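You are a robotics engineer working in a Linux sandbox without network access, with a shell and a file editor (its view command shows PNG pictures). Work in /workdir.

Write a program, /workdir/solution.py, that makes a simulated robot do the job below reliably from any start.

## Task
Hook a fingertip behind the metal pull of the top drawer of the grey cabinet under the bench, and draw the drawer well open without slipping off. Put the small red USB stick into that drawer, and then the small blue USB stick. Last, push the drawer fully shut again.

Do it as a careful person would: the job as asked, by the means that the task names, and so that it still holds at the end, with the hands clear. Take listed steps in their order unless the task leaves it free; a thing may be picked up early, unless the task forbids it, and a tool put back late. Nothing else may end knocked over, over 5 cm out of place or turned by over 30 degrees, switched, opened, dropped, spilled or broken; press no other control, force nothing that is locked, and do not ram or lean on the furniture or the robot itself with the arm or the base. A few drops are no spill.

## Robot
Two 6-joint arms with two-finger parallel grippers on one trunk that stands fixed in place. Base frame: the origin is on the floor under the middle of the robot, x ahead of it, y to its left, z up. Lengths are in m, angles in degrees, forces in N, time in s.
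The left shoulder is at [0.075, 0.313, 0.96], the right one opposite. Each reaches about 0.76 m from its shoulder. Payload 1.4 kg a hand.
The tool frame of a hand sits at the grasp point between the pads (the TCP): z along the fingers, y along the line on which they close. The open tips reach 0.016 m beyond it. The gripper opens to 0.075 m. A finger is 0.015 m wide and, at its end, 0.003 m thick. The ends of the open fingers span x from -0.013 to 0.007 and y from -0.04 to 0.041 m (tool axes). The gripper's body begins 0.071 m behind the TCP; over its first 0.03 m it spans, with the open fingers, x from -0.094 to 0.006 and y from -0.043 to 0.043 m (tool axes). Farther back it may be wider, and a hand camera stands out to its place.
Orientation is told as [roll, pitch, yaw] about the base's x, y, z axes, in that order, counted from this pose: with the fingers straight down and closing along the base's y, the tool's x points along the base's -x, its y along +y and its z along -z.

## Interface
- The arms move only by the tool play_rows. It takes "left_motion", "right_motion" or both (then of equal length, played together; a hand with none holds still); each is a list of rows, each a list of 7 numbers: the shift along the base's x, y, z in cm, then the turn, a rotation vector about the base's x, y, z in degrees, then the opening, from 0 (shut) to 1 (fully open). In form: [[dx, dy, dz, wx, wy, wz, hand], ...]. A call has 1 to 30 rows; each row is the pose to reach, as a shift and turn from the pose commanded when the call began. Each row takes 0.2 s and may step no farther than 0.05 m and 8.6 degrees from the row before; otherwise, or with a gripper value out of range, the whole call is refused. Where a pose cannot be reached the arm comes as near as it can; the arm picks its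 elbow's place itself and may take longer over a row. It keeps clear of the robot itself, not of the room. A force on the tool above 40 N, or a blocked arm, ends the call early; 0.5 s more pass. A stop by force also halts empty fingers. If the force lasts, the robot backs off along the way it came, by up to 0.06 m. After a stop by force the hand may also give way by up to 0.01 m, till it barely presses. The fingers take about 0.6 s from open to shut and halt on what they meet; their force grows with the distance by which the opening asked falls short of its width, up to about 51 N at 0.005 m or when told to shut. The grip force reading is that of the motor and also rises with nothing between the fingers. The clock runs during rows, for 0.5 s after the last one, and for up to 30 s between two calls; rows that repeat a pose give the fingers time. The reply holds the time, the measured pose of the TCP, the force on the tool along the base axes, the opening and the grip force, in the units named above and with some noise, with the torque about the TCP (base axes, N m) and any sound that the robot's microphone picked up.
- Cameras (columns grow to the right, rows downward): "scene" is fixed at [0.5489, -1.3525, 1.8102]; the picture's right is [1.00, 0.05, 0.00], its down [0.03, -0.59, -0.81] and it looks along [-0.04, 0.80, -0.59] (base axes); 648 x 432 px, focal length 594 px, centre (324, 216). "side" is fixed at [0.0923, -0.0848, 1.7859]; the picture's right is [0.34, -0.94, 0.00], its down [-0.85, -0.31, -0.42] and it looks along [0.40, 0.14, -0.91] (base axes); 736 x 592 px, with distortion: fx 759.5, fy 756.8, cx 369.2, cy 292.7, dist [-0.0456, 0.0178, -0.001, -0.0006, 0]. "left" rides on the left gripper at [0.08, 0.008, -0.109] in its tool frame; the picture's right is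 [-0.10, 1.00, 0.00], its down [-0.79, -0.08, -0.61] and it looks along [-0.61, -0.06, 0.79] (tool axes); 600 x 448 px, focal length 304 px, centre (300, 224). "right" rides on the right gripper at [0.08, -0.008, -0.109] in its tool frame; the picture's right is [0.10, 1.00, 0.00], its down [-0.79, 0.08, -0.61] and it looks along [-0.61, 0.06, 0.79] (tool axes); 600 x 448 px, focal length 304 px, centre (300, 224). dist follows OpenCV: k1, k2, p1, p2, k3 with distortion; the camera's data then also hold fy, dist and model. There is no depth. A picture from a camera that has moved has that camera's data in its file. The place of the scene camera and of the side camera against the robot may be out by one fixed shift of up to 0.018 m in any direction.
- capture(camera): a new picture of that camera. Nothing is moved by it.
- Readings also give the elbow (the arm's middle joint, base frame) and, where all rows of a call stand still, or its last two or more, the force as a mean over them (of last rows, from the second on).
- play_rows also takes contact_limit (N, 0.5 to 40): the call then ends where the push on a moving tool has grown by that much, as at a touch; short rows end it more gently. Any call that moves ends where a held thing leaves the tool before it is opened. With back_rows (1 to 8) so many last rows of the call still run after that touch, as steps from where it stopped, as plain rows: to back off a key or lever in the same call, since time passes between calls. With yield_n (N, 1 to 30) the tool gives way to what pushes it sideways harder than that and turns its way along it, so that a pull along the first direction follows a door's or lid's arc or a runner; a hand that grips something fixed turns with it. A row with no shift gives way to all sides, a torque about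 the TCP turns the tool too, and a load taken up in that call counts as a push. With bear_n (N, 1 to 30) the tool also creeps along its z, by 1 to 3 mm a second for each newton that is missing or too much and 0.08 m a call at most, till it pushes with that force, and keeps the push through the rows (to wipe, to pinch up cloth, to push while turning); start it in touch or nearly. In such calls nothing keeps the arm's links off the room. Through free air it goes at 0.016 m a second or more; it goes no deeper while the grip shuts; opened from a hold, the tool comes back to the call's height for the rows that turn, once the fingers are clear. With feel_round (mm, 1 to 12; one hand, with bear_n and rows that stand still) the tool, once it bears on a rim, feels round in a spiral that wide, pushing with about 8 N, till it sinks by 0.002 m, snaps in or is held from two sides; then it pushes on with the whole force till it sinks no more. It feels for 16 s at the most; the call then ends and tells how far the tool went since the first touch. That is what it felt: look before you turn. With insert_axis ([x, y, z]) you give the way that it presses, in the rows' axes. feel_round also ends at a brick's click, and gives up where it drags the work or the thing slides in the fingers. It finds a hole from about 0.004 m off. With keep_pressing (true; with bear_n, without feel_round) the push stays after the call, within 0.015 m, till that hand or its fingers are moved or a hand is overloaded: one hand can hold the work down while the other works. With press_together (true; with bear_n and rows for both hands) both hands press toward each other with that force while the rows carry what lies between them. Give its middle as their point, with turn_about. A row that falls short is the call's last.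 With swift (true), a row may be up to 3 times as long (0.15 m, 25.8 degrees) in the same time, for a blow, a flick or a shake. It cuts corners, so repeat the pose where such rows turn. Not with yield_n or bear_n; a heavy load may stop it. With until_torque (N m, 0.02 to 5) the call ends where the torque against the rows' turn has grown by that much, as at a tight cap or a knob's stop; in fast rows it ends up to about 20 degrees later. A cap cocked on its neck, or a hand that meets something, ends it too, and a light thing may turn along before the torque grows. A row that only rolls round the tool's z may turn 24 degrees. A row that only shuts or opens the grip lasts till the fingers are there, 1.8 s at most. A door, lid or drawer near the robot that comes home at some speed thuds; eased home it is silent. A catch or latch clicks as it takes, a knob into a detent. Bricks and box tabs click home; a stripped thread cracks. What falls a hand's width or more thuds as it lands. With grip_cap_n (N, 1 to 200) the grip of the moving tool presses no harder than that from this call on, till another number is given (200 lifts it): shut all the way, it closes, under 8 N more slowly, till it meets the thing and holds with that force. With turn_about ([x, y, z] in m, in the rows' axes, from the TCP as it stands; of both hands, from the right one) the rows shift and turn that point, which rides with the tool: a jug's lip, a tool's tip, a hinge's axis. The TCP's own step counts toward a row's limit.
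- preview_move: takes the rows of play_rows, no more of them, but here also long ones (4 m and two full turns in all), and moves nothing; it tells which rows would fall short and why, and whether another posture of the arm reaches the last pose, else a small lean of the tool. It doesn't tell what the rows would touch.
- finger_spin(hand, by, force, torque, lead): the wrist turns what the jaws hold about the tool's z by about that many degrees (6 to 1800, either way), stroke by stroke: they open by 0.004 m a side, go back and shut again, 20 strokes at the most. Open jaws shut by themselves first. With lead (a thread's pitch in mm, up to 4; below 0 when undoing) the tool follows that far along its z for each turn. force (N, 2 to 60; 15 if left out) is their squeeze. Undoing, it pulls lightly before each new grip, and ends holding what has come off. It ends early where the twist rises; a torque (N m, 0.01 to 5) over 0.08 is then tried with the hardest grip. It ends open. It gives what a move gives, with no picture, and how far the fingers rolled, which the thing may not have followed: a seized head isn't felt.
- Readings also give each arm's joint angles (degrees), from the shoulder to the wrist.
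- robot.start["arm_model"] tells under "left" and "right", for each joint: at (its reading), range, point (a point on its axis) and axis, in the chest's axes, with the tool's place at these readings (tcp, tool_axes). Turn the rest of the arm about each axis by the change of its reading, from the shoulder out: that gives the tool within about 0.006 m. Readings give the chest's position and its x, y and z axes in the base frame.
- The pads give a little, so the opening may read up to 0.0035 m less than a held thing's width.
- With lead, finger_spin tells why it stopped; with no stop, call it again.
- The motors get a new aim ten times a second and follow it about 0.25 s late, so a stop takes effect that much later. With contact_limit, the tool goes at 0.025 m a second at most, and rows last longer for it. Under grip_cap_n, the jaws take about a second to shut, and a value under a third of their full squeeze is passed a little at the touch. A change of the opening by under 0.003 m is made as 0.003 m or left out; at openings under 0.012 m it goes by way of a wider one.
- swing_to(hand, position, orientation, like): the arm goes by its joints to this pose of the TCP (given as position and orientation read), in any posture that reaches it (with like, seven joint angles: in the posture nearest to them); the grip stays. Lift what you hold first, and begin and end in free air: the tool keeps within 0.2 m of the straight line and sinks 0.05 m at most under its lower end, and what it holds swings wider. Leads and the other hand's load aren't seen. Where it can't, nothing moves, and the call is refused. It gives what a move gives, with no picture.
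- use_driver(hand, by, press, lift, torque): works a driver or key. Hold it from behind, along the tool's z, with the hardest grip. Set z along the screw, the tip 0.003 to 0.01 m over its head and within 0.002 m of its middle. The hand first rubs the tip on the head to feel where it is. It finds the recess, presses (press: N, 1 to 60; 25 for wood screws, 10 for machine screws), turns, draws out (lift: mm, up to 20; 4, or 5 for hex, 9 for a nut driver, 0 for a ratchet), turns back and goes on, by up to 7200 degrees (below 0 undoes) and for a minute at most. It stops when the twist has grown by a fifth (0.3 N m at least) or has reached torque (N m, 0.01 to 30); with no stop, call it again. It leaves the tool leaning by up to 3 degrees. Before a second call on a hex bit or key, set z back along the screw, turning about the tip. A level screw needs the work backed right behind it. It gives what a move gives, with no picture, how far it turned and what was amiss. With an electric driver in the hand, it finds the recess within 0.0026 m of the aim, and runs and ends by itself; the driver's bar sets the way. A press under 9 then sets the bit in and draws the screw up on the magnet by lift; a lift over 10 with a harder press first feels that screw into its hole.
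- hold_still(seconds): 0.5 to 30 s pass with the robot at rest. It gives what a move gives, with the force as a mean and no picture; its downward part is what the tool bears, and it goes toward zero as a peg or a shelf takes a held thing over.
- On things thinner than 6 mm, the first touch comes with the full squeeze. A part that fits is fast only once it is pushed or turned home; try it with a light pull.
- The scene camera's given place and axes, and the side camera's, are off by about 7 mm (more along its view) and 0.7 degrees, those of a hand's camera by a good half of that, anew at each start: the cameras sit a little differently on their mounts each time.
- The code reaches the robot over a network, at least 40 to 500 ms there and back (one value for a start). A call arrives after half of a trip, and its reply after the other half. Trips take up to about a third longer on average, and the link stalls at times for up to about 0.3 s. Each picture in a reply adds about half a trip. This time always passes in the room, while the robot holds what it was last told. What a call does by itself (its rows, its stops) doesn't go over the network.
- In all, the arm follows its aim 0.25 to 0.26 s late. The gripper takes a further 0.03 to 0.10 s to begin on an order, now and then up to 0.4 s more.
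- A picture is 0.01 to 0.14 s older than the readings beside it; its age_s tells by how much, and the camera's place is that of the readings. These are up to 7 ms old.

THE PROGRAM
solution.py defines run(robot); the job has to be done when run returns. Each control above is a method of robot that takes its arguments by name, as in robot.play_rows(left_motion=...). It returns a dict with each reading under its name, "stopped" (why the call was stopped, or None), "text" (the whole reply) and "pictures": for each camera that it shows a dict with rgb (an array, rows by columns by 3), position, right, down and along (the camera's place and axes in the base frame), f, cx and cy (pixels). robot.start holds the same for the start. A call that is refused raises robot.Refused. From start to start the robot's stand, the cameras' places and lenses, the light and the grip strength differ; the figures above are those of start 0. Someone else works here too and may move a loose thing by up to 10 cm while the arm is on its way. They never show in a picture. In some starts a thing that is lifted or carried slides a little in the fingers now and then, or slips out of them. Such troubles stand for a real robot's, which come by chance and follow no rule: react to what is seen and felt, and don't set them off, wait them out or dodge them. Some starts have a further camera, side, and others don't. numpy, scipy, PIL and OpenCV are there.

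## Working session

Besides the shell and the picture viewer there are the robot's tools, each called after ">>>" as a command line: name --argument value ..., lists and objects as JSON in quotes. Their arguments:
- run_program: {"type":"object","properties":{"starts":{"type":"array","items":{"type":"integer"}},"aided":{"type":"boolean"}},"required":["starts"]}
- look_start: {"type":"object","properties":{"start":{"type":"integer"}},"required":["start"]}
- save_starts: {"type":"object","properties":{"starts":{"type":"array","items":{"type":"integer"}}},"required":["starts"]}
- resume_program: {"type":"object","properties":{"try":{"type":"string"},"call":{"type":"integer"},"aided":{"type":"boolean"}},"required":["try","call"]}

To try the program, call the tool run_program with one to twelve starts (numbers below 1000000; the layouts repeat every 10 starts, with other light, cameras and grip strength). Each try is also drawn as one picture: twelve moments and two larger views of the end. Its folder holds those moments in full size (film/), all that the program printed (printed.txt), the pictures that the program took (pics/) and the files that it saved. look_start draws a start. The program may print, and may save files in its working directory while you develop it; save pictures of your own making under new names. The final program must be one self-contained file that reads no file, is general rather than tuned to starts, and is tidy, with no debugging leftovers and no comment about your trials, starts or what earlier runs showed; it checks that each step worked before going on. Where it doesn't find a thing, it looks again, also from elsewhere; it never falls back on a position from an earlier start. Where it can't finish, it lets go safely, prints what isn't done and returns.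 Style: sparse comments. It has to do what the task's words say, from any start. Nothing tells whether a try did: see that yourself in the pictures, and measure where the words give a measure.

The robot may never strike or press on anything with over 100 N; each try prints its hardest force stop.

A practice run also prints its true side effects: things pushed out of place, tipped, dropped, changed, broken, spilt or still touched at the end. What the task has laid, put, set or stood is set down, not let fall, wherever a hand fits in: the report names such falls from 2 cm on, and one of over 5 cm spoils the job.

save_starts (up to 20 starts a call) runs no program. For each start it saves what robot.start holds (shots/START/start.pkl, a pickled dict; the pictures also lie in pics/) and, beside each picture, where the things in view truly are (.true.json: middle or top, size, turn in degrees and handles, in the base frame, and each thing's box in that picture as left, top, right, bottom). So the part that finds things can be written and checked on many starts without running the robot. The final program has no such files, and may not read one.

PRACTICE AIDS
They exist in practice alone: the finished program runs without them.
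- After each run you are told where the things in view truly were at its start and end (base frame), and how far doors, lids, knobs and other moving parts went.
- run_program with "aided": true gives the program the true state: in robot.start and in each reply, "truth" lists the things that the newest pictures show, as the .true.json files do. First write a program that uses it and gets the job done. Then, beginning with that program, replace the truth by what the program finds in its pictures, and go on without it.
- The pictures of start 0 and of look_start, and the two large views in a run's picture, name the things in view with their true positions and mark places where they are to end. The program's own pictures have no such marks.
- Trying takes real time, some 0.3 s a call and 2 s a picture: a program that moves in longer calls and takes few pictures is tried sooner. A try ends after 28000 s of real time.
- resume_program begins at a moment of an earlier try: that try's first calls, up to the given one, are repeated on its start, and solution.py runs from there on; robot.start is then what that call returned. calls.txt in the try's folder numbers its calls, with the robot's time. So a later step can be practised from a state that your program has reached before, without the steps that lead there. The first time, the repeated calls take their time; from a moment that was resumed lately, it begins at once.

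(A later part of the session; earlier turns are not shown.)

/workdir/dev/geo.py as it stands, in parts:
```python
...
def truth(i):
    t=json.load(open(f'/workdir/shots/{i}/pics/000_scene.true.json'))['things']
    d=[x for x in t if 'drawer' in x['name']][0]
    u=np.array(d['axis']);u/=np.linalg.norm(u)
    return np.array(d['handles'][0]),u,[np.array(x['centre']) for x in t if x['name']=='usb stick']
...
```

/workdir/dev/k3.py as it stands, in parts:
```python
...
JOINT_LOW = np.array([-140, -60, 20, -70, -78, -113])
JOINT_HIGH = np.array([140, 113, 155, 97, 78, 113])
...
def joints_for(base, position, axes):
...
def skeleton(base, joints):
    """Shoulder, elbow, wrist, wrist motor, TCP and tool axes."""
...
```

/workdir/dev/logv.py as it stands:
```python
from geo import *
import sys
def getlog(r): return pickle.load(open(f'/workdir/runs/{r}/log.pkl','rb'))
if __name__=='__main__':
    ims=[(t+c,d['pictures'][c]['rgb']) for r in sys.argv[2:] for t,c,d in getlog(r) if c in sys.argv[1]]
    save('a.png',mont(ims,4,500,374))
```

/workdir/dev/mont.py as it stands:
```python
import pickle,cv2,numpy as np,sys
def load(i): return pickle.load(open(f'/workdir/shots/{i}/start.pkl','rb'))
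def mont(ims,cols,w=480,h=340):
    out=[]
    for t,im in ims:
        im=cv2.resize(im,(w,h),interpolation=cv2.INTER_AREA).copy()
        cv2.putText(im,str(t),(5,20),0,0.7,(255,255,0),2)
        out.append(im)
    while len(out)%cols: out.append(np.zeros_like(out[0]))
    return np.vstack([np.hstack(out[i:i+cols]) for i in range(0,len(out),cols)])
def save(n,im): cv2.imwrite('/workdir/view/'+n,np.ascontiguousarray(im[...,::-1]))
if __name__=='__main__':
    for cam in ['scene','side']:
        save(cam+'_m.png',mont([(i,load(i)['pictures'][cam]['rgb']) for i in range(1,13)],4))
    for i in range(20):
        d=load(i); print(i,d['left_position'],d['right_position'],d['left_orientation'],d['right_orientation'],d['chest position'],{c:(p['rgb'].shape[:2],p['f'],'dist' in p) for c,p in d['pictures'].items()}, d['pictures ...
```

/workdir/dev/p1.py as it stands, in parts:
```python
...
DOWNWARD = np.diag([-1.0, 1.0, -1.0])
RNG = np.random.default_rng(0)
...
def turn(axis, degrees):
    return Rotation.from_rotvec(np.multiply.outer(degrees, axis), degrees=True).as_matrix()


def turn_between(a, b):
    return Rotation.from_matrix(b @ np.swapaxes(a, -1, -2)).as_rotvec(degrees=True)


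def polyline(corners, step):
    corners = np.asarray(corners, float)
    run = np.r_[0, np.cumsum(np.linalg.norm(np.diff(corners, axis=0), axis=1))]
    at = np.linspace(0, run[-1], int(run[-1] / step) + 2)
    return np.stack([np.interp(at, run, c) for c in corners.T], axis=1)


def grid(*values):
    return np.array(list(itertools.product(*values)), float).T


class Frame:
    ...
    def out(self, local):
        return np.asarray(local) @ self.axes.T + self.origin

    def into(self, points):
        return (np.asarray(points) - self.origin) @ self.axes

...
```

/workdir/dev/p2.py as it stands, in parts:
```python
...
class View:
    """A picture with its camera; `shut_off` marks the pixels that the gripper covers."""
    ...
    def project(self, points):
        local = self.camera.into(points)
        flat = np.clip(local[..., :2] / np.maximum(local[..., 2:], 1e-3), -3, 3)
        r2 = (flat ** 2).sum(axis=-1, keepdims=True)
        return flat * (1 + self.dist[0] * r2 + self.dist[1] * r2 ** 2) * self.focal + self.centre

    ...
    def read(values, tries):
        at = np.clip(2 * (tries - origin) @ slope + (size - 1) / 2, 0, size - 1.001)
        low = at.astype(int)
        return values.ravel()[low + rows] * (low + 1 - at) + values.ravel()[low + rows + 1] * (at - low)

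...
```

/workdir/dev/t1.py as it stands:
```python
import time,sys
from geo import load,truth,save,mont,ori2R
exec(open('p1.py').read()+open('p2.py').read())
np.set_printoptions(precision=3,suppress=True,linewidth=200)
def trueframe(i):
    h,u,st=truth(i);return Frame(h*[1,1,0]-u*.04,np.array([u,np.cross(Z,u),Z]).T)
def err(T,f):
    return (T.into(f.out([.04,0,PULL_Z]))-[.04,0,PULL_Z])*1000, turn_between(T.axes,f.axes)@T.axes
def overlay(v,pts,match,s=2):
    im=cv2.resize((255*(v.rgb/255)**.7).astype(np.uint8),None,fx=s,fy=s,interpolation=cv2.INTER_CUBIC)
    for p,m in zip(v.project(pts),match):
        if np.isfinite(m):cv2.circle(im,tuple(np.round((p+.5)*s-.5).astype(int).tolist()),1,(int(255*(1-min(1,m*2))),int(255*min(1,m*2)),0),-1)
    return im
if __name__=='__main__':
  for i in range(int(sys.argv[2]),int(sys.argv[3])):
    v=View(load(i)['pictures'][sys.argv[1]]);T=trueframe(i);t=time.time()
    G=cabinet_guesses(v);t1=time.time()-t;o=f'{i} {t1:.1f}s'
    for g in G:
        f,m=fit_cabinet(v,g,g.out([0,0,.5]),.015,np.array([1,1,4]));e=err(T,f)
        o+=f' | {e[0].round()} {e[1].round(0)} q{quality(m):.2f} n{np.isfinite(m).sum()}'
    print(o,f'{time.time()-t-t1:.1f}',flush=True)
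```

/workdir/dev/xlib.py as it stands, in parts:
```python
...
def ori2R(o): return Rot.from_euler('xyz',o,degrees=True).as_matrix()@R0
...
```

>>> run_program --starts '[0,2,4]' --aided true

```text
start 0: the program crashed; ended at 26 s after 16 calls; force stops 0; side effects: none; picture: runs/007_start0/film.png
truly, at the start (base frame, m): top parts cabinet drawer middle [0.743, 0.177, 0.536], slid to 0.0 (shut 0.0, open 0.375); usb stick middle [0.647, 0.152, 0.744], turned -45.0 degrees; usb stick middle [0.577, 0.223, 0.744], turned -45.0 degrees
truly, at the end (base frame, m): top parts cabinet drawer middle [0.743, 0.177, 0.536], slid to 0.0 (shut 0.0, open 0.375); usb stick middle [0.647, 0.152, 0.744], turned -45.0 degrees; usb stick middle [0.577, 0.223, 0.744], turned -45.0 degrees
truly, parts that move: top parts cabinet drawer slides from 0 (shut) to 375 (open) mm: 0 at the start, 0 to 0 on the way, 0 at the end
3.3 dq [-38.   10.2  -7.5 -17.5  -0.3 -22.8] lag [-0.01 -0.19 -0.15  0.34 -0.07  0.28] [-0.3 -0.   1.9] [3.0, -0.5, 0.4] None
4.2 dq [0. 0. 0. 0. 0. 0.] lag [-0.02 -0.18 -0.12  0.3  -0.17  0.28] [-0.4 -0.3  1.7] [-2.5, 0.7, 0.8] None
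5.7 dq [ 3.1  8.7  9.4 -7.2 -8.1 -6.8] lag [-0.2  -0.55 -0.06 -0.04  0.3   0.27] [ 2.1 -0.8  3.5] [1.5, -0.3, 2.2] None
7.1 dq [0. 0. 0. 0. 0. 0.] lag [-0.21 -0.57 -0.02 -0.06  0.3   0.27] [ 2.  -0.8  3.5] [0.5, 0.7, 2.0] None
9.0 dq [  5.9  -5.5 -17.5  11.5  17.1   0. ] lag [-0.02  1.18 -0.41  0.18 -0.43  0.05] [-0.5 -1.3 -7.2] [5.9, -1.0, -0.8] None
10.3 dq [0. 0. 0. 0. 0. 0.] lag [ 0.03  1.2  -0.42  0.16 -0.45  0.1 ] [-0.4 -0.9 -7.3] [0.4, -0.5, -1.0] None
12.1 dq [-12.9 -10.9   0.6 -11.5 -14.7  -3.2] lag [ 0.12  0.97 -0.14  0.03  0.39  0.36] [ 1.6  2.1 -7.6] [0.9, -0.4, -0.8] None
13.4 dq [0. 0. 0. 0. 0. 0.] lag [ 0.09  0.96 -0.12  0.01  0.32  0.34] [ 1.4  1.6 -7.5] [4.2, -1.2, 0.6] None
15.4 dq [11.7 13.4  3.6 15.4 12.4 15.2] lag [ 0.03 -0.14 -1.11  0.24 -0.3  -0.12] [ 5.2 -1.4  5.2] [6.3, -0.6, 1.3] None
16.8 dq [0. 0. 0. 0. 0. 0.] lag [ 0.12 -0.17 -0.87  0.11 -0.2  -0.03] [ 4.6 -0.3  4.5] [1.1, -0.5, 1.9] None
18.5 dq [-13.3 -12.7   9.2  -0.9 -12.    0.6] lag [ 0.25  0.93 -0.77  0.28  0.41  0.04] [ 2.7  2.1 -2.8] [7.2, -1.8, 0.5] None
19.8 dq [0. 0. 0. 0. 0. 0.] lag [ 0.21  0.91 -0.49  0.11  0.43  0.  ] [ 1.9  2.1 -3.9] [4.6, -1.3, -0.5] None
21.8 dq [  1.9  15.8 -13.8 -11.8  14.5  -2.3] lag [-0.06 -0.57  0.23  0.58 -0.41  0.38] [-2.7 -0.6  3. ] [-7.7, 1.6, -1.2] None
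23.1 dq [0. 0. 0. 0. 0. 0.] lag [-0.07 -0.57  0.2   0.61 -0.41  0.37] [-2.7 -0.7  3.1] [-4.6, 1.4, 0.7] None
26.0 dq [  8.6  31.2 -21.5 -10.3  -4.1   1.6] lag [-0.24 -1.66  2.26 -0.79  0.44 -0.41] [-2.5 -0.9  5.3] [-10.8, 1.5, 3.1] None
Traceback (most recent call last):
  File "solution.py", line 142, in run
    go(q0+5);go(q0)
             ~~^^^^
  File "solution.py", line 134, in go
    d=robot.play_rows(**{side+'_motion':rows});m=joints_for(base,*rd(d))
Refused: row 1 steps farther than a row can; nothing moved

start 2: the program crashed; ended at 25 s after 16 calls; force stops 0; side effects: none; picture: runs/007_start2/film.png
truly, at the start (base frame, m): top parts cabinet drawer middle [0.566, -0.283, 0.536], slid to 0.0 (shut 0.0, open 0.375); usb stick middle [0.541, -0.188, 0.744], turned -135.0 degrees; usb stick middle [0.612, -0.117, 0.744], turned -135.0 degrees; coin cell middle [0.503, -0.532, 0.752], turned -135.0 degrees; screwdriver middle [0.633, -0.442, 0.751], turned -133.0 degrees; wide supply plug middle [0.694, -0.375, 0.745], turned -150.0 degrees; spare motherboard middle [0.559, -0.604, 0.76], turned -135.0 degrees; processor middle [0.59, -0.626, 0.753], turned -135.0 degrees
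truly, at the end (base frame, m): top parts cabinet drawer middle [0.566, -0.283, 0.536], slid to 0.0 (shut 0.0, open 0.375); usb stick middle [0.541, -0.188, 0.744], turned -135.0 degrees; usb stick middle [0.612, -0.117, 0.744], turned -135.0 degrees; coin cell middle [0.503, -0.532, 0.752], turned -135.0 degrees; screwdriver middle [0.633, -0.442, 0.751], turned -133.0 degrees; wide supply plug middle [0.694, -0.375, 0.745], turned -150.0 degrees; spare motherboard middle [0.559, -0.604, 0.76], turned -135.0 degrees; processor middle [0.59, -0.626, 0.753], turned -135.0 degrees
truly, parts that move: top parts cabinet drawer slides from 0 (shut) to 375 (open) mm: 0 at the start, 0 to 0 on the way, 0 at the end
4.2 dq [ 52.    7.9  -3.7 -18.6   0.5  36.7] lag [-0.1  -0.87  0.68  0.29 -0.1  -0.39] [-3.  -2.2  3. ] [-4.1, -2.4, -0.2] None
5.0 dq [0. 0. 0. 0. 0. 0.] lag [-0.06 -0.86  0.64  0.32 -0.08 -0.45] [-3.  -1.9  3.1] [-4.4, -1.8, -0.4] None
6.4 dq [ 3.1  8.7  9.4 -7.2 -8.1 -6.8] lag [-0.27 -0.8  -0.15  0.2   0.31  0.31] [2.7 0.1 5.5] [3.6, 0.2, 0.7] None
7.6 dq [0. 0. 0. 0. 0. 0.] lag [-0.27 -0.78 -0.1   0.14  0.31  0.31] [2.6 0.1 5.2] [0.5, -0.6, 2.0] None
9.5 dq [  5.9  -5.5 -17.5  11.5  17.1   0. ] lag [-0.06  0.62  0.48 -0.07 -0.48  0.2 ] [-2.  -2.8 -7. ] [4.5, 1.6, -2.1] None
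10.7 dq [0. 0. 0. 0. 0. 0.] lag [-0.04  0.64  0.46 -0.08 -0.49  0.22] [-2.  -2.6 -7.1] [1.0, 0.3, -0.7] None
12.3 dq [-12.9 -10.9   0.6 -11.5 -14.7  -3.2] lag [0.07 0.77 0.   0.6  0.54 0.26] [-2.3  2.  -7.9] [-2.7, 0.1, -2.1] None
13.5 dq [0. 0. 0. 0. 0. 0.] lag [ 0.04  0.79 -0.07  0.66  0.5   0.32] [-2.2  1.7 -7.7] [2.2, 1.3, -0.7] None
15.3 dq [11.7 13.4  3.6 15.4 12.4 15.2] lag [-0.07 -0.49 -0.47 -0.22 -0.5  -0.22] [ 5.  -0.2  4.9] [2.1, 0.1, 2.7] None
16.5 dq [0. 0. 0. 0. 0. 0.] lag [-0.08 -0.49 -0.37 -0.22 -0.49 -0.22] [ 4.5 -0.4  4.5] [0.0, -0.9, 1.2] None
18.1 dq [-13.3 -12.7   9.2  -0.9 -12.    0.6] lag [ 0.19  0.74 -0.4   0.12  0.14 -0.12] [ 0.5  1.7 -3.1] [7.4, 1.4, 0.5] None
19.3 dq [0. 0. 0. 0. 0. 0.] lag [ 0.17  0.74 -0.29  0.1   0.15 -0.13] [-0.   1.5 -3.6] [3.1, -0.3, 0.5] None
21.1 dq [  1.9  15.8 -13.8 -11.8  14.5  -2.3] lag [-0.08 -0.86  0.4   0.41 -0.29  0.26] [-1.8 -1.7  4.6] [-10.9, -1.6, -0.2] None
22.3 dq [0. 0. 0. 0. 0. 0.] lag [-0.03 -0.74  0.12  0.47 -0.31  0.31] [-0.9 -1.1  5. ] [-7.2, -1.4, -0.7] None
25.1 dq [  8.6  31.2 -21.5 -10.3  -4.1   1.6] lag [-0.26 -0.91  0.71  0.3   0.34 -0.32] [-0.5 -2.   4.9] [-12.9, -3.6, 4.4] None
Traceback (most recent call last):
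  File "solution.py", line 142, in run
    go(q0+5);go(q0)
             ~~^^^^
  File "solution.py", line 134, in go
    d=robot.play_rows(**{side+'_motion':rows});m=joints_for(base,*rd(d))
Refused: row 1 steps farther than a row can; nothing moved

start 4: the program crashed; ended at 27 s after 16 calls; force stops 0; side effects: none; picture: runs/007_start4/film.png
truly, at the start (base frame, m): top parts cabinet drawer middle [0.707, 0.212, 0.536], slid to 0.0 (shut 0.0, open 0.375); usb stick middle [0.612, 0.188, 0.744], turned -45.0 degrees; usb stick middle [0.541, 0.258, 0.744], turned -45.0 degrees
truly, at the end (base frame, m): top parts cabinet drawer middle [0.707, 0.212, 0.536], slid to 0.0 (shut 0.0, open 0.375); usb stick middle [0.612, 0.188, 0.744], turned -45.0 degrees; usb stick middle [0.541, 0.258, 0.744], turned -45.0 degrees
truly, parts that move: top parts cabinet drawer slides from 0 (shut) to 375 (open) mm: 0 at the start, 0 to 0 on the way, 0 at the end
4.3 dq [-52.1   8.4   2.3 -25.5  -0.4 -36.8] lag [-0.02 -0.73  0.12  0.01  0.03  0.27] [ 0.5 -0.   4.7] [-1.7, 0.5, 1.2] None
5.2 dq [0. 0. 0. 0. 0. 0.] lag [-0.07 -0.76  0.17 -0.01  0.04  0.22] [ 0.3 -0.3  4.7] [-0.2, 0.3, 1.4] None
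6.7 dq [ 3.1  8.7  9.4 -7.2 -8.1 -6.8] lag [-0.32 -0.55 -0.63  0.54  0.4   0.25] [ 3.2 -1.6  5.6] [0.2, -0.9, 1.1] None
8.0 dq [0. 0. 0. 0. 0. 0.] lag [-0.31 -0.54 -0.57  0.47  0.4   0.26] [ 3.1 -1.5  5.3] [0.4, -0.9, 2.0] None
9.9 dq [  5.9  -5.5 -17.5  11.5  17.1   0. ] lag [-0.1   0.68  0.75 -0.67 -0.39 -0.02] [-2.1 -1.7 -8.5] [3.8, -1.5, -1.6] None
11.2 dq [0. 0. 0. 0. 0. 0.] lag [-0.11  0.71  0.72 -0.67 -0.39 -0.03] [-2.  -1.8 -8.6] [0.7, -1.3, -1.8] None
12.9 dq [-12.9 -10.9   0.6 -11.5 -14.7  -3.2] lag [-0.16  0.88  0.07  0.18  0.36  0.18] [-0.7  0.  -8.3] [2.2, -1.1, -1.6] None
14.2 dq [0. 0. 0. 0. 0. 0.] lag [-0.11  0.88  0.08  0.16  0.39  0.13] [-0.5  0.4 -8.4] [3.6, -1.3, 0.4] None
16.2 dq [11.7 13.4  3.6 15.4 12.4 15.2] lag [-0.25 -0.72 -0.14 -0.43 -0.3  -0.3 ] [ 3.7 -3.4  5.2] [-3.3, 1.0, 1.9] None
17.5 dq [0. 0. 0. 0. 0. 0.] lag [-0.13 -0.7  -0.11 -0.48 -0.3  -0.28] [ 3.8 -2.5  4.9] [-0.2, 0.0, 1.7] None
19.2 dq [-13.3 -12.7   9.2  -0.9 -12.    0.6] lag [ 0.2   0.74 -0.35  0.15  0.26 -0.2 ] [ 1.   1.7 -3.3] [2.4, -1.4, 0.3] None
20.5 dq [0. 0. 0. 0. 0. 0.] lag [ 0.12  0.74 -0.35  0.15  0.26 -0.18] [ 0.8  1.2 -3.3] [3.8, -0.8, 0.6] None
22.5 dq [  1.9  15.8 -13.8 -11.8  14.5  -2.3] lag [-0.27 -0.53  0.09  0.59 -0.38  0.27] [-2.6 -2.5  3.3] [1.0, -1.3, -0.2] None
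23.8 dq [0. 0. 0. 0. 0. 0.] lag [-0.16 -0.6   0.26  0.29 -0.4   0.28] [-1.9 -1.8  3.2] [-4.1, 1.2, 0.8] None
26.7 dq [  8.6  31.2 -21.5 -10.3  -4.1   1.6] lag [-0.25 -0.96  0.64  0.2   0.25 -0.13] [-0.3 -1.7  5.7] [-11.8, 1.2, 3.8] None
Traceback (most recent call last):
  File "solution.py", line 142, in run
    go(q0+5);go(q0)
             ~~^^^^
  File "solution.py", line 134, in go
    d=robot.play_rows(**{side+'_motion':rows});m=joints_for(base,*rd(d))
Refused: row 1 steps farther than a row can; nothing moved
```

```bash
cd /workdir/dev && cat > x4.py <<'EOF'
import pickle
np.set_printoptions(precision=3,suppress=True,linewidth=200)
def run(robot):
    side='right';s=-1
    base=np.array([.06,.3*s,.96])
    def rd(d,side=side): return np.array(d[side+'_position']),Rotation.from_euler('xyz',d[side+'_orientation'],degrees=True).as_matrix()@DOWNWARD
    p,R=rd(robot.start,'left');robot.play_rows(left_motion=[[*((np.array([.2,.6,1.0])-p)*100*k/20),0,0,0,1] for k in range(1,21)])
    cp,cR=rd(robot.start);L=[]
    for tgt in([.2,.1*s,.6],[.22,-.05*s,.53],[.9,0,.8],[.4,.2*s,.8]):
        rows=[[*((np.array(tgt)-cp)*100*k/20),0,0,0,1] for k in range(1,21)]
        d=robot.preview_move(**{side+'_motion':rows});print({k:v for k,v in d.items() if k not in('truth','text')})
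EOF
cat p1.py k3.py x4.py > ../solution.py; grep -n "reach" -A1 ../runs/003_start5/calls.txt | head; python - <<'EOF'
from logv import *
for t,c,d in getlog('003_start5')[:3]: print(d['read']['text'])
EOF
```

```text
time: 6.2
left_position: [0.2483, 0.4007, 0.9802]
left_orientation: [0.2, 0.3, -0.1]
left_wrist_force: [-2.8, -1.1, -1.4]
left_mean force: [-2.11, -1.85, -1.64]
left_moment: [0.04, 0.0, 0.03]
left_finger_gap: 0.0749
left_finger_force: 0.1
left_joint angles: [-23.2, -4.0, 0.0, 108.4, 75.8, 90.3, -23.3]
left_elbow: [0.062, 0.3011, 1.223]
right_position: [0.233, -0.1311, 0.8678]
right_orientation: [0.1, -9.3, 5.4]
right_wrist_force: [1.9, 2.4, -0.4]
right_mean force: [3.02, 2.55, 0.27]
right_moment: [0.03, 0.06, 0.03]
right_finger_gap: 0.0749
right_finger_force: 0.0
right_joint angles: [41.9, -0.3, 0.0, 130.3, 42.4, 95.4, 36.2]
right_elbow: [0.074, -0.287, 1.2238]
right joints allow a turn about the tool's z of: [80.0, -170.0]
chest position: [-0.0002, 0.0001, 0.9599]
chest axes: [[1.0, 0.0, 0.0], [0.0, 1.0, 0.0], [0.0, 0.0, 1.0]]
time: 8.2
left_position: [0.2483, 0.4007, 0.9802]
left_orientation: [0.2, 0.3, -0.1]
left_wrist_force: [-2.5, -1.0, -1.2]
left_moment: [0.07, 0.0, 0.01]
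left_finger_gap: 0.0749
left_finger_force: 0.2
left_joint angles: [-23.2, -4.0, 0.0, 108.4, 75.8, 90.3, -23.3]
left_elbow: [0.062, 0.3011, 1.223]
right_position: [0.2592, -0.1142, 0.7832]
right_orientation: [-6.3, -14.9, 10.8]
right_wrist_force: [1.1, -0.2, 0.9]
right_moment: [-0.01, 0.08, -0.06]
right_finger_gap: 0.0749
right_finger_force: 0.0
right_joint angles: [46.1, 17.5, 0.0, 133.2, 20.7, 103.7, 35.1]
right_elbow: [0.1289, -0.2279, 1.2119]
right hand out of reach, approached as far as the arm can: row 4 (row 4: the arm would meet the robot's body; short by 0.024 m and 3.0 degrees)
right joints allow a turn about the tool's z of: [0.0, -90.0]
chest position: [-0.0002, 0.0001, 0.9599]
chest axes: [[1.0, 0.0, 0.0], [0.0, 1.0, 0.0], [0.0, 0.0, 1.0]]
time: 9.5
left_position: [0.2484, 0.4007, 0.9803]
left_orientation: [0.2, 0.3, -0.1]
left_wrist_force: [-2.2, -1.2, -1.4]
left_moment: [0.09, 0.01, 0.03]
left_finger_gap: 0.0749
left_finger_force: 0.1
left_joint angles: [-23.2, -4.0, 0.0, 108.4, 75.8, 90.3, -23.3]
left_elbow: [0.062, 0.3011, 1.223]
right_position: [0.2591, -0.1142, 0.7831]
right_orientation: [-6.3, -14.9, 10.8]
right_wrist_force: [0.7, -0.1, 0.8]
right_moment: [-0.01, 0.07, -0.02]
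right_finger_gap: 0.0749
right_finger_force: 0.1
right_joint angles: [46.1, 17.5, 0.0, 133.2, 20.7, 103.7, 35.1]
right_elbow: [0.1289, -0.2279, 1.2119]
right hand out of reach, approached as far as the arm can: row 1 (row 1: the arm would meet the robot's body; short by 0.017 m and 6.0 degrees)
right joints allow a turn about the tool's z of: [0.0, -90.0]
chest position: [-0.0002, 0.0001, 0.9599]
chest axes: [[1.0, 0.0, 0.0], [0.0, 1.0, 0.0], [0.0, 0.0, 1.0]]
```

>>> run_program --starts '[0]' --aided true

```text
start 0: the program ran to its end; ended at 6 s after 5 calls; force stops 0; side effects: none; picture: runs/008_start0/film.png
truly, at the start (base frame, m): top parts cabinet drawer middle [0.743, 0.177, 0.536], slid to 0.0 (shut 0.0, open 0.375); usb stick middle [0.647, 0.152, 0.744], turned -45.0 degrees; usb stick middle [0.577, 0.223, 0.744], turned -45.0 degrees
truly, at the end (base frame, m): top parts cabinet drawer middle [0.743, 0.177, 0.536], slid to 0.0 (shut 0.0, open 0.375); usb stick middle [0.647, 0.152, 0.744], turned -45.0 degrees; usb stick middle [0.577, 0.223, 0.744], turned -45.0 degrees
truly, parts that move: top parts cabinet drawer slides from 0 (shut) to 375 (open) mm: 0 at the start, 0 to 0 on the way, 0 at the end
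{'stopped': None, 'right hand would fall short': "row 12, 13, 14, 15, 16, 17, 18, 19, 20 (row 12: the arm would meet the robot's body; short by 0.003 m and 0.0 degrees; another posture of the arm reaches the last pose)", 'pictures': {}}
{'stopped': None, 'every row is in reach': '', 'pictures': {}}
{'stopped': None, 'right hand would fall short': 'row 5, 6, 7, 8, 9, 10, 11, 12, 13, 14, 15, 16, 17, 18, 19, 20 (row 5: joint 4 at its end (1 is at the shoulder); short by 0.006 m and 0.0 degrees; no clear posture reaches the last pose from here)', 'pictures': {}}
{'stopped': None, 'every row is in reach': '', 'pictures': {}}
```

```bash
cd /workdir/dev && cat >> k3.py <<'EOF'
def hand_balls(gap):
    """Centres and radii in the tool frame; the first four are the fingertips."""
    finger = [(0.001, 0.002, 0.013, 0.003), (-0.002, 0.004, 0.004, 0.005),
              (0.001, 0.005, -0.008, 0.005), (0.0, 0.008, -0.024, 0.008), (-0.003, 0.012, -0.043, 0.011),
              (-0.006, 0.013, -0.064, 0.013), (-0.016, 0.003, -0.003, 0.004), (-0.029, 0.004, -0.018, 0.005),
              (-0.043, 0.005, -0.034, 0.006), (-0.064, 0.007, -0.047, 0.008), (-0.085, 0.011, -0.063, 0.012),
              (-0.044, 0.012, -0.06, 0.013)]
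    balls = [(x, side * (gap / 2 + y), z, r) for x, y, z, r in finger for side in (-1, 1)]
    balls += [(x, y, -0.083, 0.017) for x in (-0.08, -0.044, -0.008) for y in (-0.03, 0, 0.03)]
    balls += [(-0.044, 0, z, 0.032) for z in (-0.11, -0.14, -0.17, -0.195)]
    return np.array(balls + [(-0.08, 0, -0.11, 0.018), (0.015, 0, -0.11, 0.012), (0.05, 0, -0.11, 0.014), (0.086, 0, -0.115, 0.026)])


def arm_balls(base, joints, gap):
    shoulder, elbow, wrist, motor, position, axes = skeleton(base, joints)
    hand = hand_balls(gap)
    links = [motor] + [elbow + s * (wrist - elbow) for s in (1, 0.8, 0.6, 0.4, 0.2, 0)] + [elbow + s * (shoulder - elbow) for s in (0.2, 0.4)]
    centres = np.concatenate([position[..., None, :] + hand[:, :3] @ np.swapaxes(axes, -1, -2), np.stack(links, axis=-2)], axis=-2)
    return centres, np.r_[hand[:, 3], 0.048, 0.045, 0.04, 0.038, 0.038, 0.04, 0.05, 0.04, 0.04]


def box_distance(points, boxes):
    nearest = np.full(points.shape[:-1], np.inf, np.float32)
    columns = np.moveaxis(points, -1, 0).astype(np.float32, order="C")
    for box in boxes:
        nearest = np.minimum(nearest, sum((c - np.clip(c, low, high)) ** 2 for c, (low, high) in zip(columns, np.float32(box))))
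    return np.sqrt(nearest)


TRUNK = [((-0.1, 0.16), (-0.44, 0.44), (0.79, 0.85)), ((-0.07, 0.07), (-0.07, 0.07), (0, 0.79)),
         ((-0.08, 0.0), (-0.04, 0.04), (0.85, 2)),
         ((0, 0.12), (0.25, 0.35), (0.85, 1.0)), ((0, 0.12), (-0.35, -0.25), (0.85, 1.0))]


EOF
cat > x4.py <<'EOF'
import pickle,re
np.set_printoptions(precision=3,suppress=True,linewidth=200)
def run(robot):
    side='right';s=-1
    base=np.array([.06,.3*s,.96])
    def rd(d,side=side): return np.array(d[side+'_position']),Rotation.from_euler('xyz',d[side+'_orientation'],degrees=True).as_matrix()@DOWNWARD
    p,R=rd(robot.start,'left');robot.play_rows(left_motion=[[*((np.array([.2,.6,1.0])-p)*100*k/20),0,0,0,1] for k in range(1,21)])
    cp,cR=rd(robot.start);q0=joints_for(base,cp,cR);n=0
    def cl(Q):
        c,r=arm_balls(base,Q,.075);return box_distance(c,TRUNK)-r,c
    while n<70:
        q1=RNG.uniform([0,20,25,-60,-50,-110],[85,110,150,90,50,110]);q2=q1+RNG.normal(size=6)*[8,5,5,8,8,8]
        if (q2>JOINT_HIGH).any() or (q2<JOINT_LOW).any():continue
        if skeleton(base,q1)[5][2,2]>-.6:continue
        if not .035<cl(q1)[0].min()<.06 or cl(q2)[0].min()>-.015:continue
        A=np.linspace(q0,q1,9)[1:];B=np.linspace(q1,q2,23)[1:]
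        if cl(np.linspace(q0,q1,30))[0].min()<.03:continue
        Q=np.r_[A,B];P,R=skeleton(base,Q)[4:]
        d=robot.preview_move(right_motion=np.c_[(P-cp)*100,turn_between(cR,R),np.ones(30)].tolist());n+=1
        t=d.get('right hand would fall short')
        D,C=cl(Q)
        if t:
            k=int(re.findall(r'\d+',t)[0])-1;b=D[k].argmin();print('hit',k,'ball',b,C[k,b],(D[k-1:k+1].min(1)*1000).round(),'' if 'body' in t else t[t.find('('):][:60])
        else:
            k,b=np.unravel_index(D.argmin(),D.shape);print('free ball',b,C[k,b],(D[k,b]*1000).round())
EOF
cat p1.py k3.py x4.py > ../solution.py
```

```text
(no output)
```

>>> run_program --starts '[0]' --aided true

```text
start 0: the program ran to its end; ended at 35 s after 71 calls; force stops 0; side effects: none; picture: runs/009_start0/film.png
truly, at the start (base frame, m): top parts cabinet drawer middle [0.743, 0.177, 0.536], slid to 0.0 (shut 0.0, open 0.375); usb stick middle [0.647, 0.152, 0.744], turned -45.0 degrees; usb stick middle [0.577, 0.223, 0.744], turned -45.0 degrees
truly, at the end (base frame, m): top parts cabinet drawer middle [0.743, 0.177, 0.536], slid to 0.0 (shut 0.0, open 0.375); usb stick middle [0.647, 0.152, 0.744], turned -45.0 degrees; usb stick middle [0.577, 0.223, 0.744], turned -45.0 degrees
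truly, parts that move: top parts cabinet drawer slides from 0 (shut) to 375 (open) mm: 0 at the start, 0 to 0 on the way, 0 at the end
7 ball 43 [0.199 0.062 0.846] [ 4. -1.] 
hit 26 ball 45 [0.181 0.033 0.846] [-13. -17.] 
hit 24 ball 40 [0.134 0.324 0.949] [ -4. -12.] (row 25: the arm would meet the other arm; short by 0.005 m 
hit 23 ball 42 [ 0.207 -0.03   0.794] [5. 2.] 
hit 25 ball 43 [ 0.193 -0.056  0.809] [-3. -7.] 
hit 23 ball 21 [0.171 0.06  0.795] [ 4. -1.] 
hit 24 ball 40 [0.182 0.055 0.796] [-1. -4.] 
hit 22 ball 40 [ 0.178 -0.261  0.811] [-4. -8.] 
hit 20 ball 40 [ 0.187 -0.058  0.831] [5. 1.] 
hit 22 ball 40 [ 0.172 -0.1    0.824] [ -8. -14.] 
hit 17 ball 7 [0.117 0.252 0.911] [-4. -8.] (row 18: the arm would meet the other arm; short by 0.007 m 
hit 15 ball 40 [ 0.162 -0.277  0.77 ] [-2. -6.] 
hit 22 ball 41 [0.162 0.142 0.886] [ -9. -12.] 
hit 28 ball 45 [0.176 0.026 0.87 ] [-10. -12.] 
hit 20 ball 40 [0.181 0.231 0.816] [-1. -5.] 
hit 25 ball 40 [0.18  0.195 0.814] [-2. -6.] 
hit 26 ball 40 [0.173 0.131 0.802] [ -7. -13.] 
hit 22 ball 40 [0.176 0.097 0.792] [ -5. -10.] 
hit 24 ball 45 [ 0.188 -0.035  0.831] [ -7. -10.] 
hit 16 ball 40 [0.186 0.04  0.847] [5. 0.] 
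hit 23 ball 40 [ 0.184 -0.028  0.794] [ 1. -2.] 
hit 22 ball 37 [0.171 0.235 0.85 ] [-4. -7.] 
hit 22 ball 40 [ 0.1   -0.031  0.53 ] [8. 4.] 
hit 16 ball 42 [0.205 0.144 0.844] [ 5. -0.] 
hit 16 ball 40 [0.179 0.351 0.8  ] [-1. -7.] 
hit 24 ball 40 [0.172 0.159 0.804] [ -8. -14.] 
hit 23 ball 40 [ 0.173 -0.253  0.8  ] [ -9. -13.] 
hit 20 ball 43 [0.199 0.078 0.871] [7. 4.] 
free ball 40 [ 0.07  -0.072  0.622] -24.0
hit 24 ball 36 [0.188 0.183 0.863] [ 1. -1.] 
hit 16 ball 21 [0.175 0.023 0.851] [8. 3.] 
free ball 43 [0.02  0.018 1.249] -20.0
hit 20 ball 42 [ 0.197 -0.267  0.766] [ 2. -1.] 
hit 17 ball 2 [ 0.163 -0.016  0.787] [ 4. -1.] 
hit 15 ball 21 [0.136 0.299 0.889] [12.  4.] 
hit 25 ball 40 [0.167 0.107 0.863] [ -9. -11.] 
hit 28 ball 44 [0.184 0.063 0.853] [-10. -14.] 
hit 18 ball 45 [ 0.2   -0.072  0.823] [6. 2.] 
hit 22 ball 43 [0.197 0.121 0.87 ] [5. 2.] 
hit 14 ball 21 [0.175 0.163 0.854] [10.  4.] 
hit 17 ball 44 [0.184 0.081 0.849] [ -7. -14.] 
hit 23 ball 40 [ 0.183 -0.053  0.807] [-0. -3.] 
hit 15 ball 21 [0.174 0.166 0.787] [7. 2.] 
hit 19 ball 1 [0.135 0.085 0.862] [11.  9.] 
hit 26 ball 40 [0.108 0.252 1.002] [-21. -24.] 
hit 21 ball 40 [ 0.102 -0.016  0.599] [10.  6.] 
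hit 20 ball 44 [0.187 0.039 0.863] [-4. -8.] 
hit 13 ball 0 [0.166 0.16  0.795] [10.  3.] 
hit 22 ball 34 [0.191 0.086 0.772] [8. 4.] 
hit 21 ball 40 [ 0.185 -0.205  0.806] [ 2. -1.] 
hit 18 ball 42 [0.205 0.177 0.867] [9. 3.]
```

```bash
cd /workdir/dev && sed -i 's/(0.086, 0, -0.115, 0.026)/(0.086, 0, -0.115, 0.023)/; s/0.048, 0.045, 0.04, 0.038, 0.038, 0.04, 0.05/0.046, 0.045, 0.04, 0.033, 0.036, 0.04, 0.05/; s/((-0.07, 0.07), (-0.07, 0.07), (0, 0.79))/((-0.075, 0.075), (-0.07, 0.07), (0, 0.79))/' k3.py && cat > t4.py <<'EOF'
import time
from geo import load,truth
exec(open('p1.py').read()+open('k3.py').read())
np.set_printoptions(precision=3,suppress=True,linewidth=220)
def trueframe(i):
    h,u,st=truth(i);return Frame(h*[1,1,0]-u*.04,np.array([u,np.cross(Z,u),Z]).T)
FURN=[((-1,.05),(-.32,2),(.71,.74)),((-1,.03),(-.3,2),(.665,.71)),((-1,0),(-.18,.18),(0,.62)),((-.01,.03),(-.29,-.25),(0,.7)),((0,.045),(-.06,.06),(0,.461))]
def hookaxes(s,a,b,c): return turn(Z,-s*c)@turn(Y,b)@turn(X,-s*a)@turn(Z,-s*90)@DOWNWARD
for i in range(3):
  F=trueframe(i)
  for side,base in(('left',np.array([.06,.3,.96])),('right',np.array([.06,-.3,.96]))):
    for s in(-1,1):
      a,b,c=grid(np.arange(-40,56,5),np.arange(-15,46,5),np.arange(-30,31,10));R=hookaxes(s,a,b,c)
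      sg=-np.sign(R[0,0,1]);o=''
      for d,out in[(0,.015),(.05,.03),(.1,.03),(.2,.03),(.24,.03),(.28,.03),(.31,.03),(.34,.03),(.31,.07)]:
        p=F.out(np.array([d+out,0,.552-.023])-R@[0,sg*.039,.016]);q=joints_for(base,p,F.axes@R)
        ok=((q>JOINT_LOW)&(q<JOINT_HIGH)).all(1)
        C,r=arm_balls(base,q,.075);L=F.into(C)
        tr=(box_distance(C,TRUNK)-r).min(1);fu=(np.minimum(box_distance(L,FURN),box_distance(L,[((0,d),(-.156,.156),(.5,.6))]))-r).min(1)
        ok&=(tr>.02)&(fu>.006)
        cost=np.where(ok,(a/40)**2+(b/25)**2+(c/20)**2,1e9);k=cost.argmin()
        o+=f' |{d}:'+(f'{a[k]:.0f},{b[k]:.0f},{c[k]:.0f} e{q[k,2]:.0f} r{q[k,5]:.0f}' if ok.any() else '-')
      print(i,side,s,o)
EOF
python t4.py
```

```text
0 left -1  |0:35,25,0 e22 r27 |0.05:35,5,0 e32 r14 |0.1:30,5,0 e27 r9 |0.2:30,5,0 e30 r-0 |0.24:30,5,0 e26 r-4 |0.28:35,5,0 e34 r-7 |0.31:35,5,0 e28 r-10 |0.34:40,-5,10 e34 r-24 |0.31:35,-5,0 e29 r-16
0 left 1  |0:- |0.05:- |0.1:- |0.2:- |0.24:- |0.28:- |0.31:- |0.34:- |0.31:-
0 right -1  |0:- |0.05:20,20,0 e23 r76 |0.1:10,10,0 e27 r72 |0.2:0,0,0 e51 r65 |0.24:0,0,0 e66 r63 |0.28:0,0,0 e78 r60 |0.31:0,0,0 e86 r58 |0.34:0,0,0 e93 r55 |0.31:0,0,0 e95 r54
0 right 1  |0:- |0.05:0,20,0 e20 r-101 |0.1:0,10,0 e34 r-102 |0.2:0,0,0 e63 r-104 |0.24:0,0,0 e77 r-105 |0.28:0,0,0 e89 r-107 |0.31:0,0,0 e96 r-109 |0.34:0,0,0 e103 r-111 |0.31:0,0,0 e105 r-111
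1 left -1  |0:25,20,0 e35 r24 |0.05:20,0,0 e25 r14 |0.1:20,0,0 e34 r9 |0.2:15,0,0 e22 r-1 |0.24:20,0,0 e37 r-6 |0.28:20,0,0 e33 r-10 |0.31:20,0,0 e28 r-13 |0.34:25,5,0 e30 r-16 |0.31:20,-5,0 e24 r-17
1 left 1  |0:- |0.05:- |0.1:- |0.2:- |0.24:- |0.28:- |0.31:- |0.34:- |0.31:-
1 right -1  |0:- |0.05:10,20,0 e24 r79 |0.1:10,5,0 e20 r78 |0.2:0,0,0 e59 r71 |0.24:0,0,0 e73 r69 |0.28:0,0,0 e85 r67 |0.31:0,0,0 e92 r65 |0.34:0,0,0 e99 r63 |0.31:0,0,0 e102 r62
1 right 1  |0:- |0.05:0,20,0 e27 r-96 |0.1:0,5,0 e25 r-96 |0.2:0,0,0 e67 r-97 |0.24:0,0,0 e80 r-98 |0.28:0,0,0 e92 r-99 |0.31:0,0,0 e99 r-100 |0.34:0,0,0 e106 r-101 |0.31:0,0,0 e108 r-101
2 left -1  |0:0,30,-10 e37 r91 |0.05:5,10,0 e38 r80 |0.1:0,0,0 e41 r78 |0.2:0,0,0 e80 r75 |0.24:5,0,0 e93 r75 |0.28:20,0,0 e106 r83 |0.31:35,5,0 e114 r94 |0.34:40,5,0 e117 r100 |0.31:25,-10,0 e112 r85
2 left 1  |0:0,30,-10 e39 r-102 |0.05:0,15,0 e50 r-91 |0.1:0,0,0 e46 r-91 |0.2:0,0,0 e84 r-92 |0.24:0,0,0 e95 r-92 |0.28:0,0,0 e105 r-92 |0.31:0,0,0 e112 r-93 |0.34:-10,0,0 e116 r-85 |0.31:-5,-5,0 e115 r-89
2 right -1  |0:- |0.05:- |0.1:- |0.2:- |0.24:- |0.28:- |0.31:- |0.34:- |0.31:-
2 right 1  |0:0,20,0 e61 r-13 |0.05:0,0,0 e64 r-12 |0.1:0,0,0 e66 r-5 |0.2:0,0,0 e65 r9 |0.24:0,0,0 e62 r14 |0.28:0,0,0 e58 r19 |0.31:- |0.34:- |0.31:-5,-15,0 e47 r21
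```

```bash
cd /workdir/dev && cat > t5.py <<'EOF'
from t1 import *
from logv import getlog
ims=[]
for i,side in[(1,'left'),(1,'right'),(2,'left'),(5,'right')]:
    d=load(i);v=View(d['pictures'][side]);T=Frame(d[side+'_position'],ori2R(d[side+'_orientation']))
    print(T.into(v.camera.origin),T.axes.T@v.camera.axes,v.focal)
    im=(255*(v.rgb/255)**.55).astype(np.uint8)[150:400,80:560];s=4
    im=cv2.resize(im,None,fx=s,fy=s,interpolation=cv2.INTER_CUBIC)
    for sg in(-1,1):
        for L,col in(([(.005,.0375,.016),(-.004,.0375,.016),(-.045,.0375,-.03),(-.094,.0375,-.055)],(255,0,0)),([(.005,.0405,.016),(.006,.0595,-.045),(.006,.0625,-.068)],(0,255,0)),([(.005,.0375,.016),(.006,.0375,-.068)],(0,255,255))):
            for p in v.project(T.out(polyline(L,.004)*[1,sg,1])):cv2.circle(im,tuple(np.round((p-[80,150]+.5)*s-.5).astype(int).tolist()),2,col,-1)
    ims.append(im)
save('a.png',np.vstack(ims[:2]))
EOF
python t5.py
```

```text
[ 0.08   0.008 -0.11 ] [[-0.097 -0.787 -0.609]
 [ 0.995 -0.076 -0.06 ]
 [ 0.001 -0.612  0.791]] [303.6 303.6]
[ 0.079 -0.007 -0.109] [[ 0.099 -0.787 -0.609]
 [ 0.995  0.079  0.06 ]
 [ 0.    -0.612  0.791]] [303.6 303.6]
[ 0.08   0.008 -0.11 ] [[-0.096 -0.787 -0.609]
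 [ 0.995 -0.076 -0.059]
 [ 0.    -0.612  0.791]] [303.6 303.6]
[ 0.08  -0.007 -0.11 ] [[ 0.097 -0.788 -0.608]
 [ 0.995  0.077  0.06 ]
 [-0.    -0.611  0.791]] [303.6 303.6]
```

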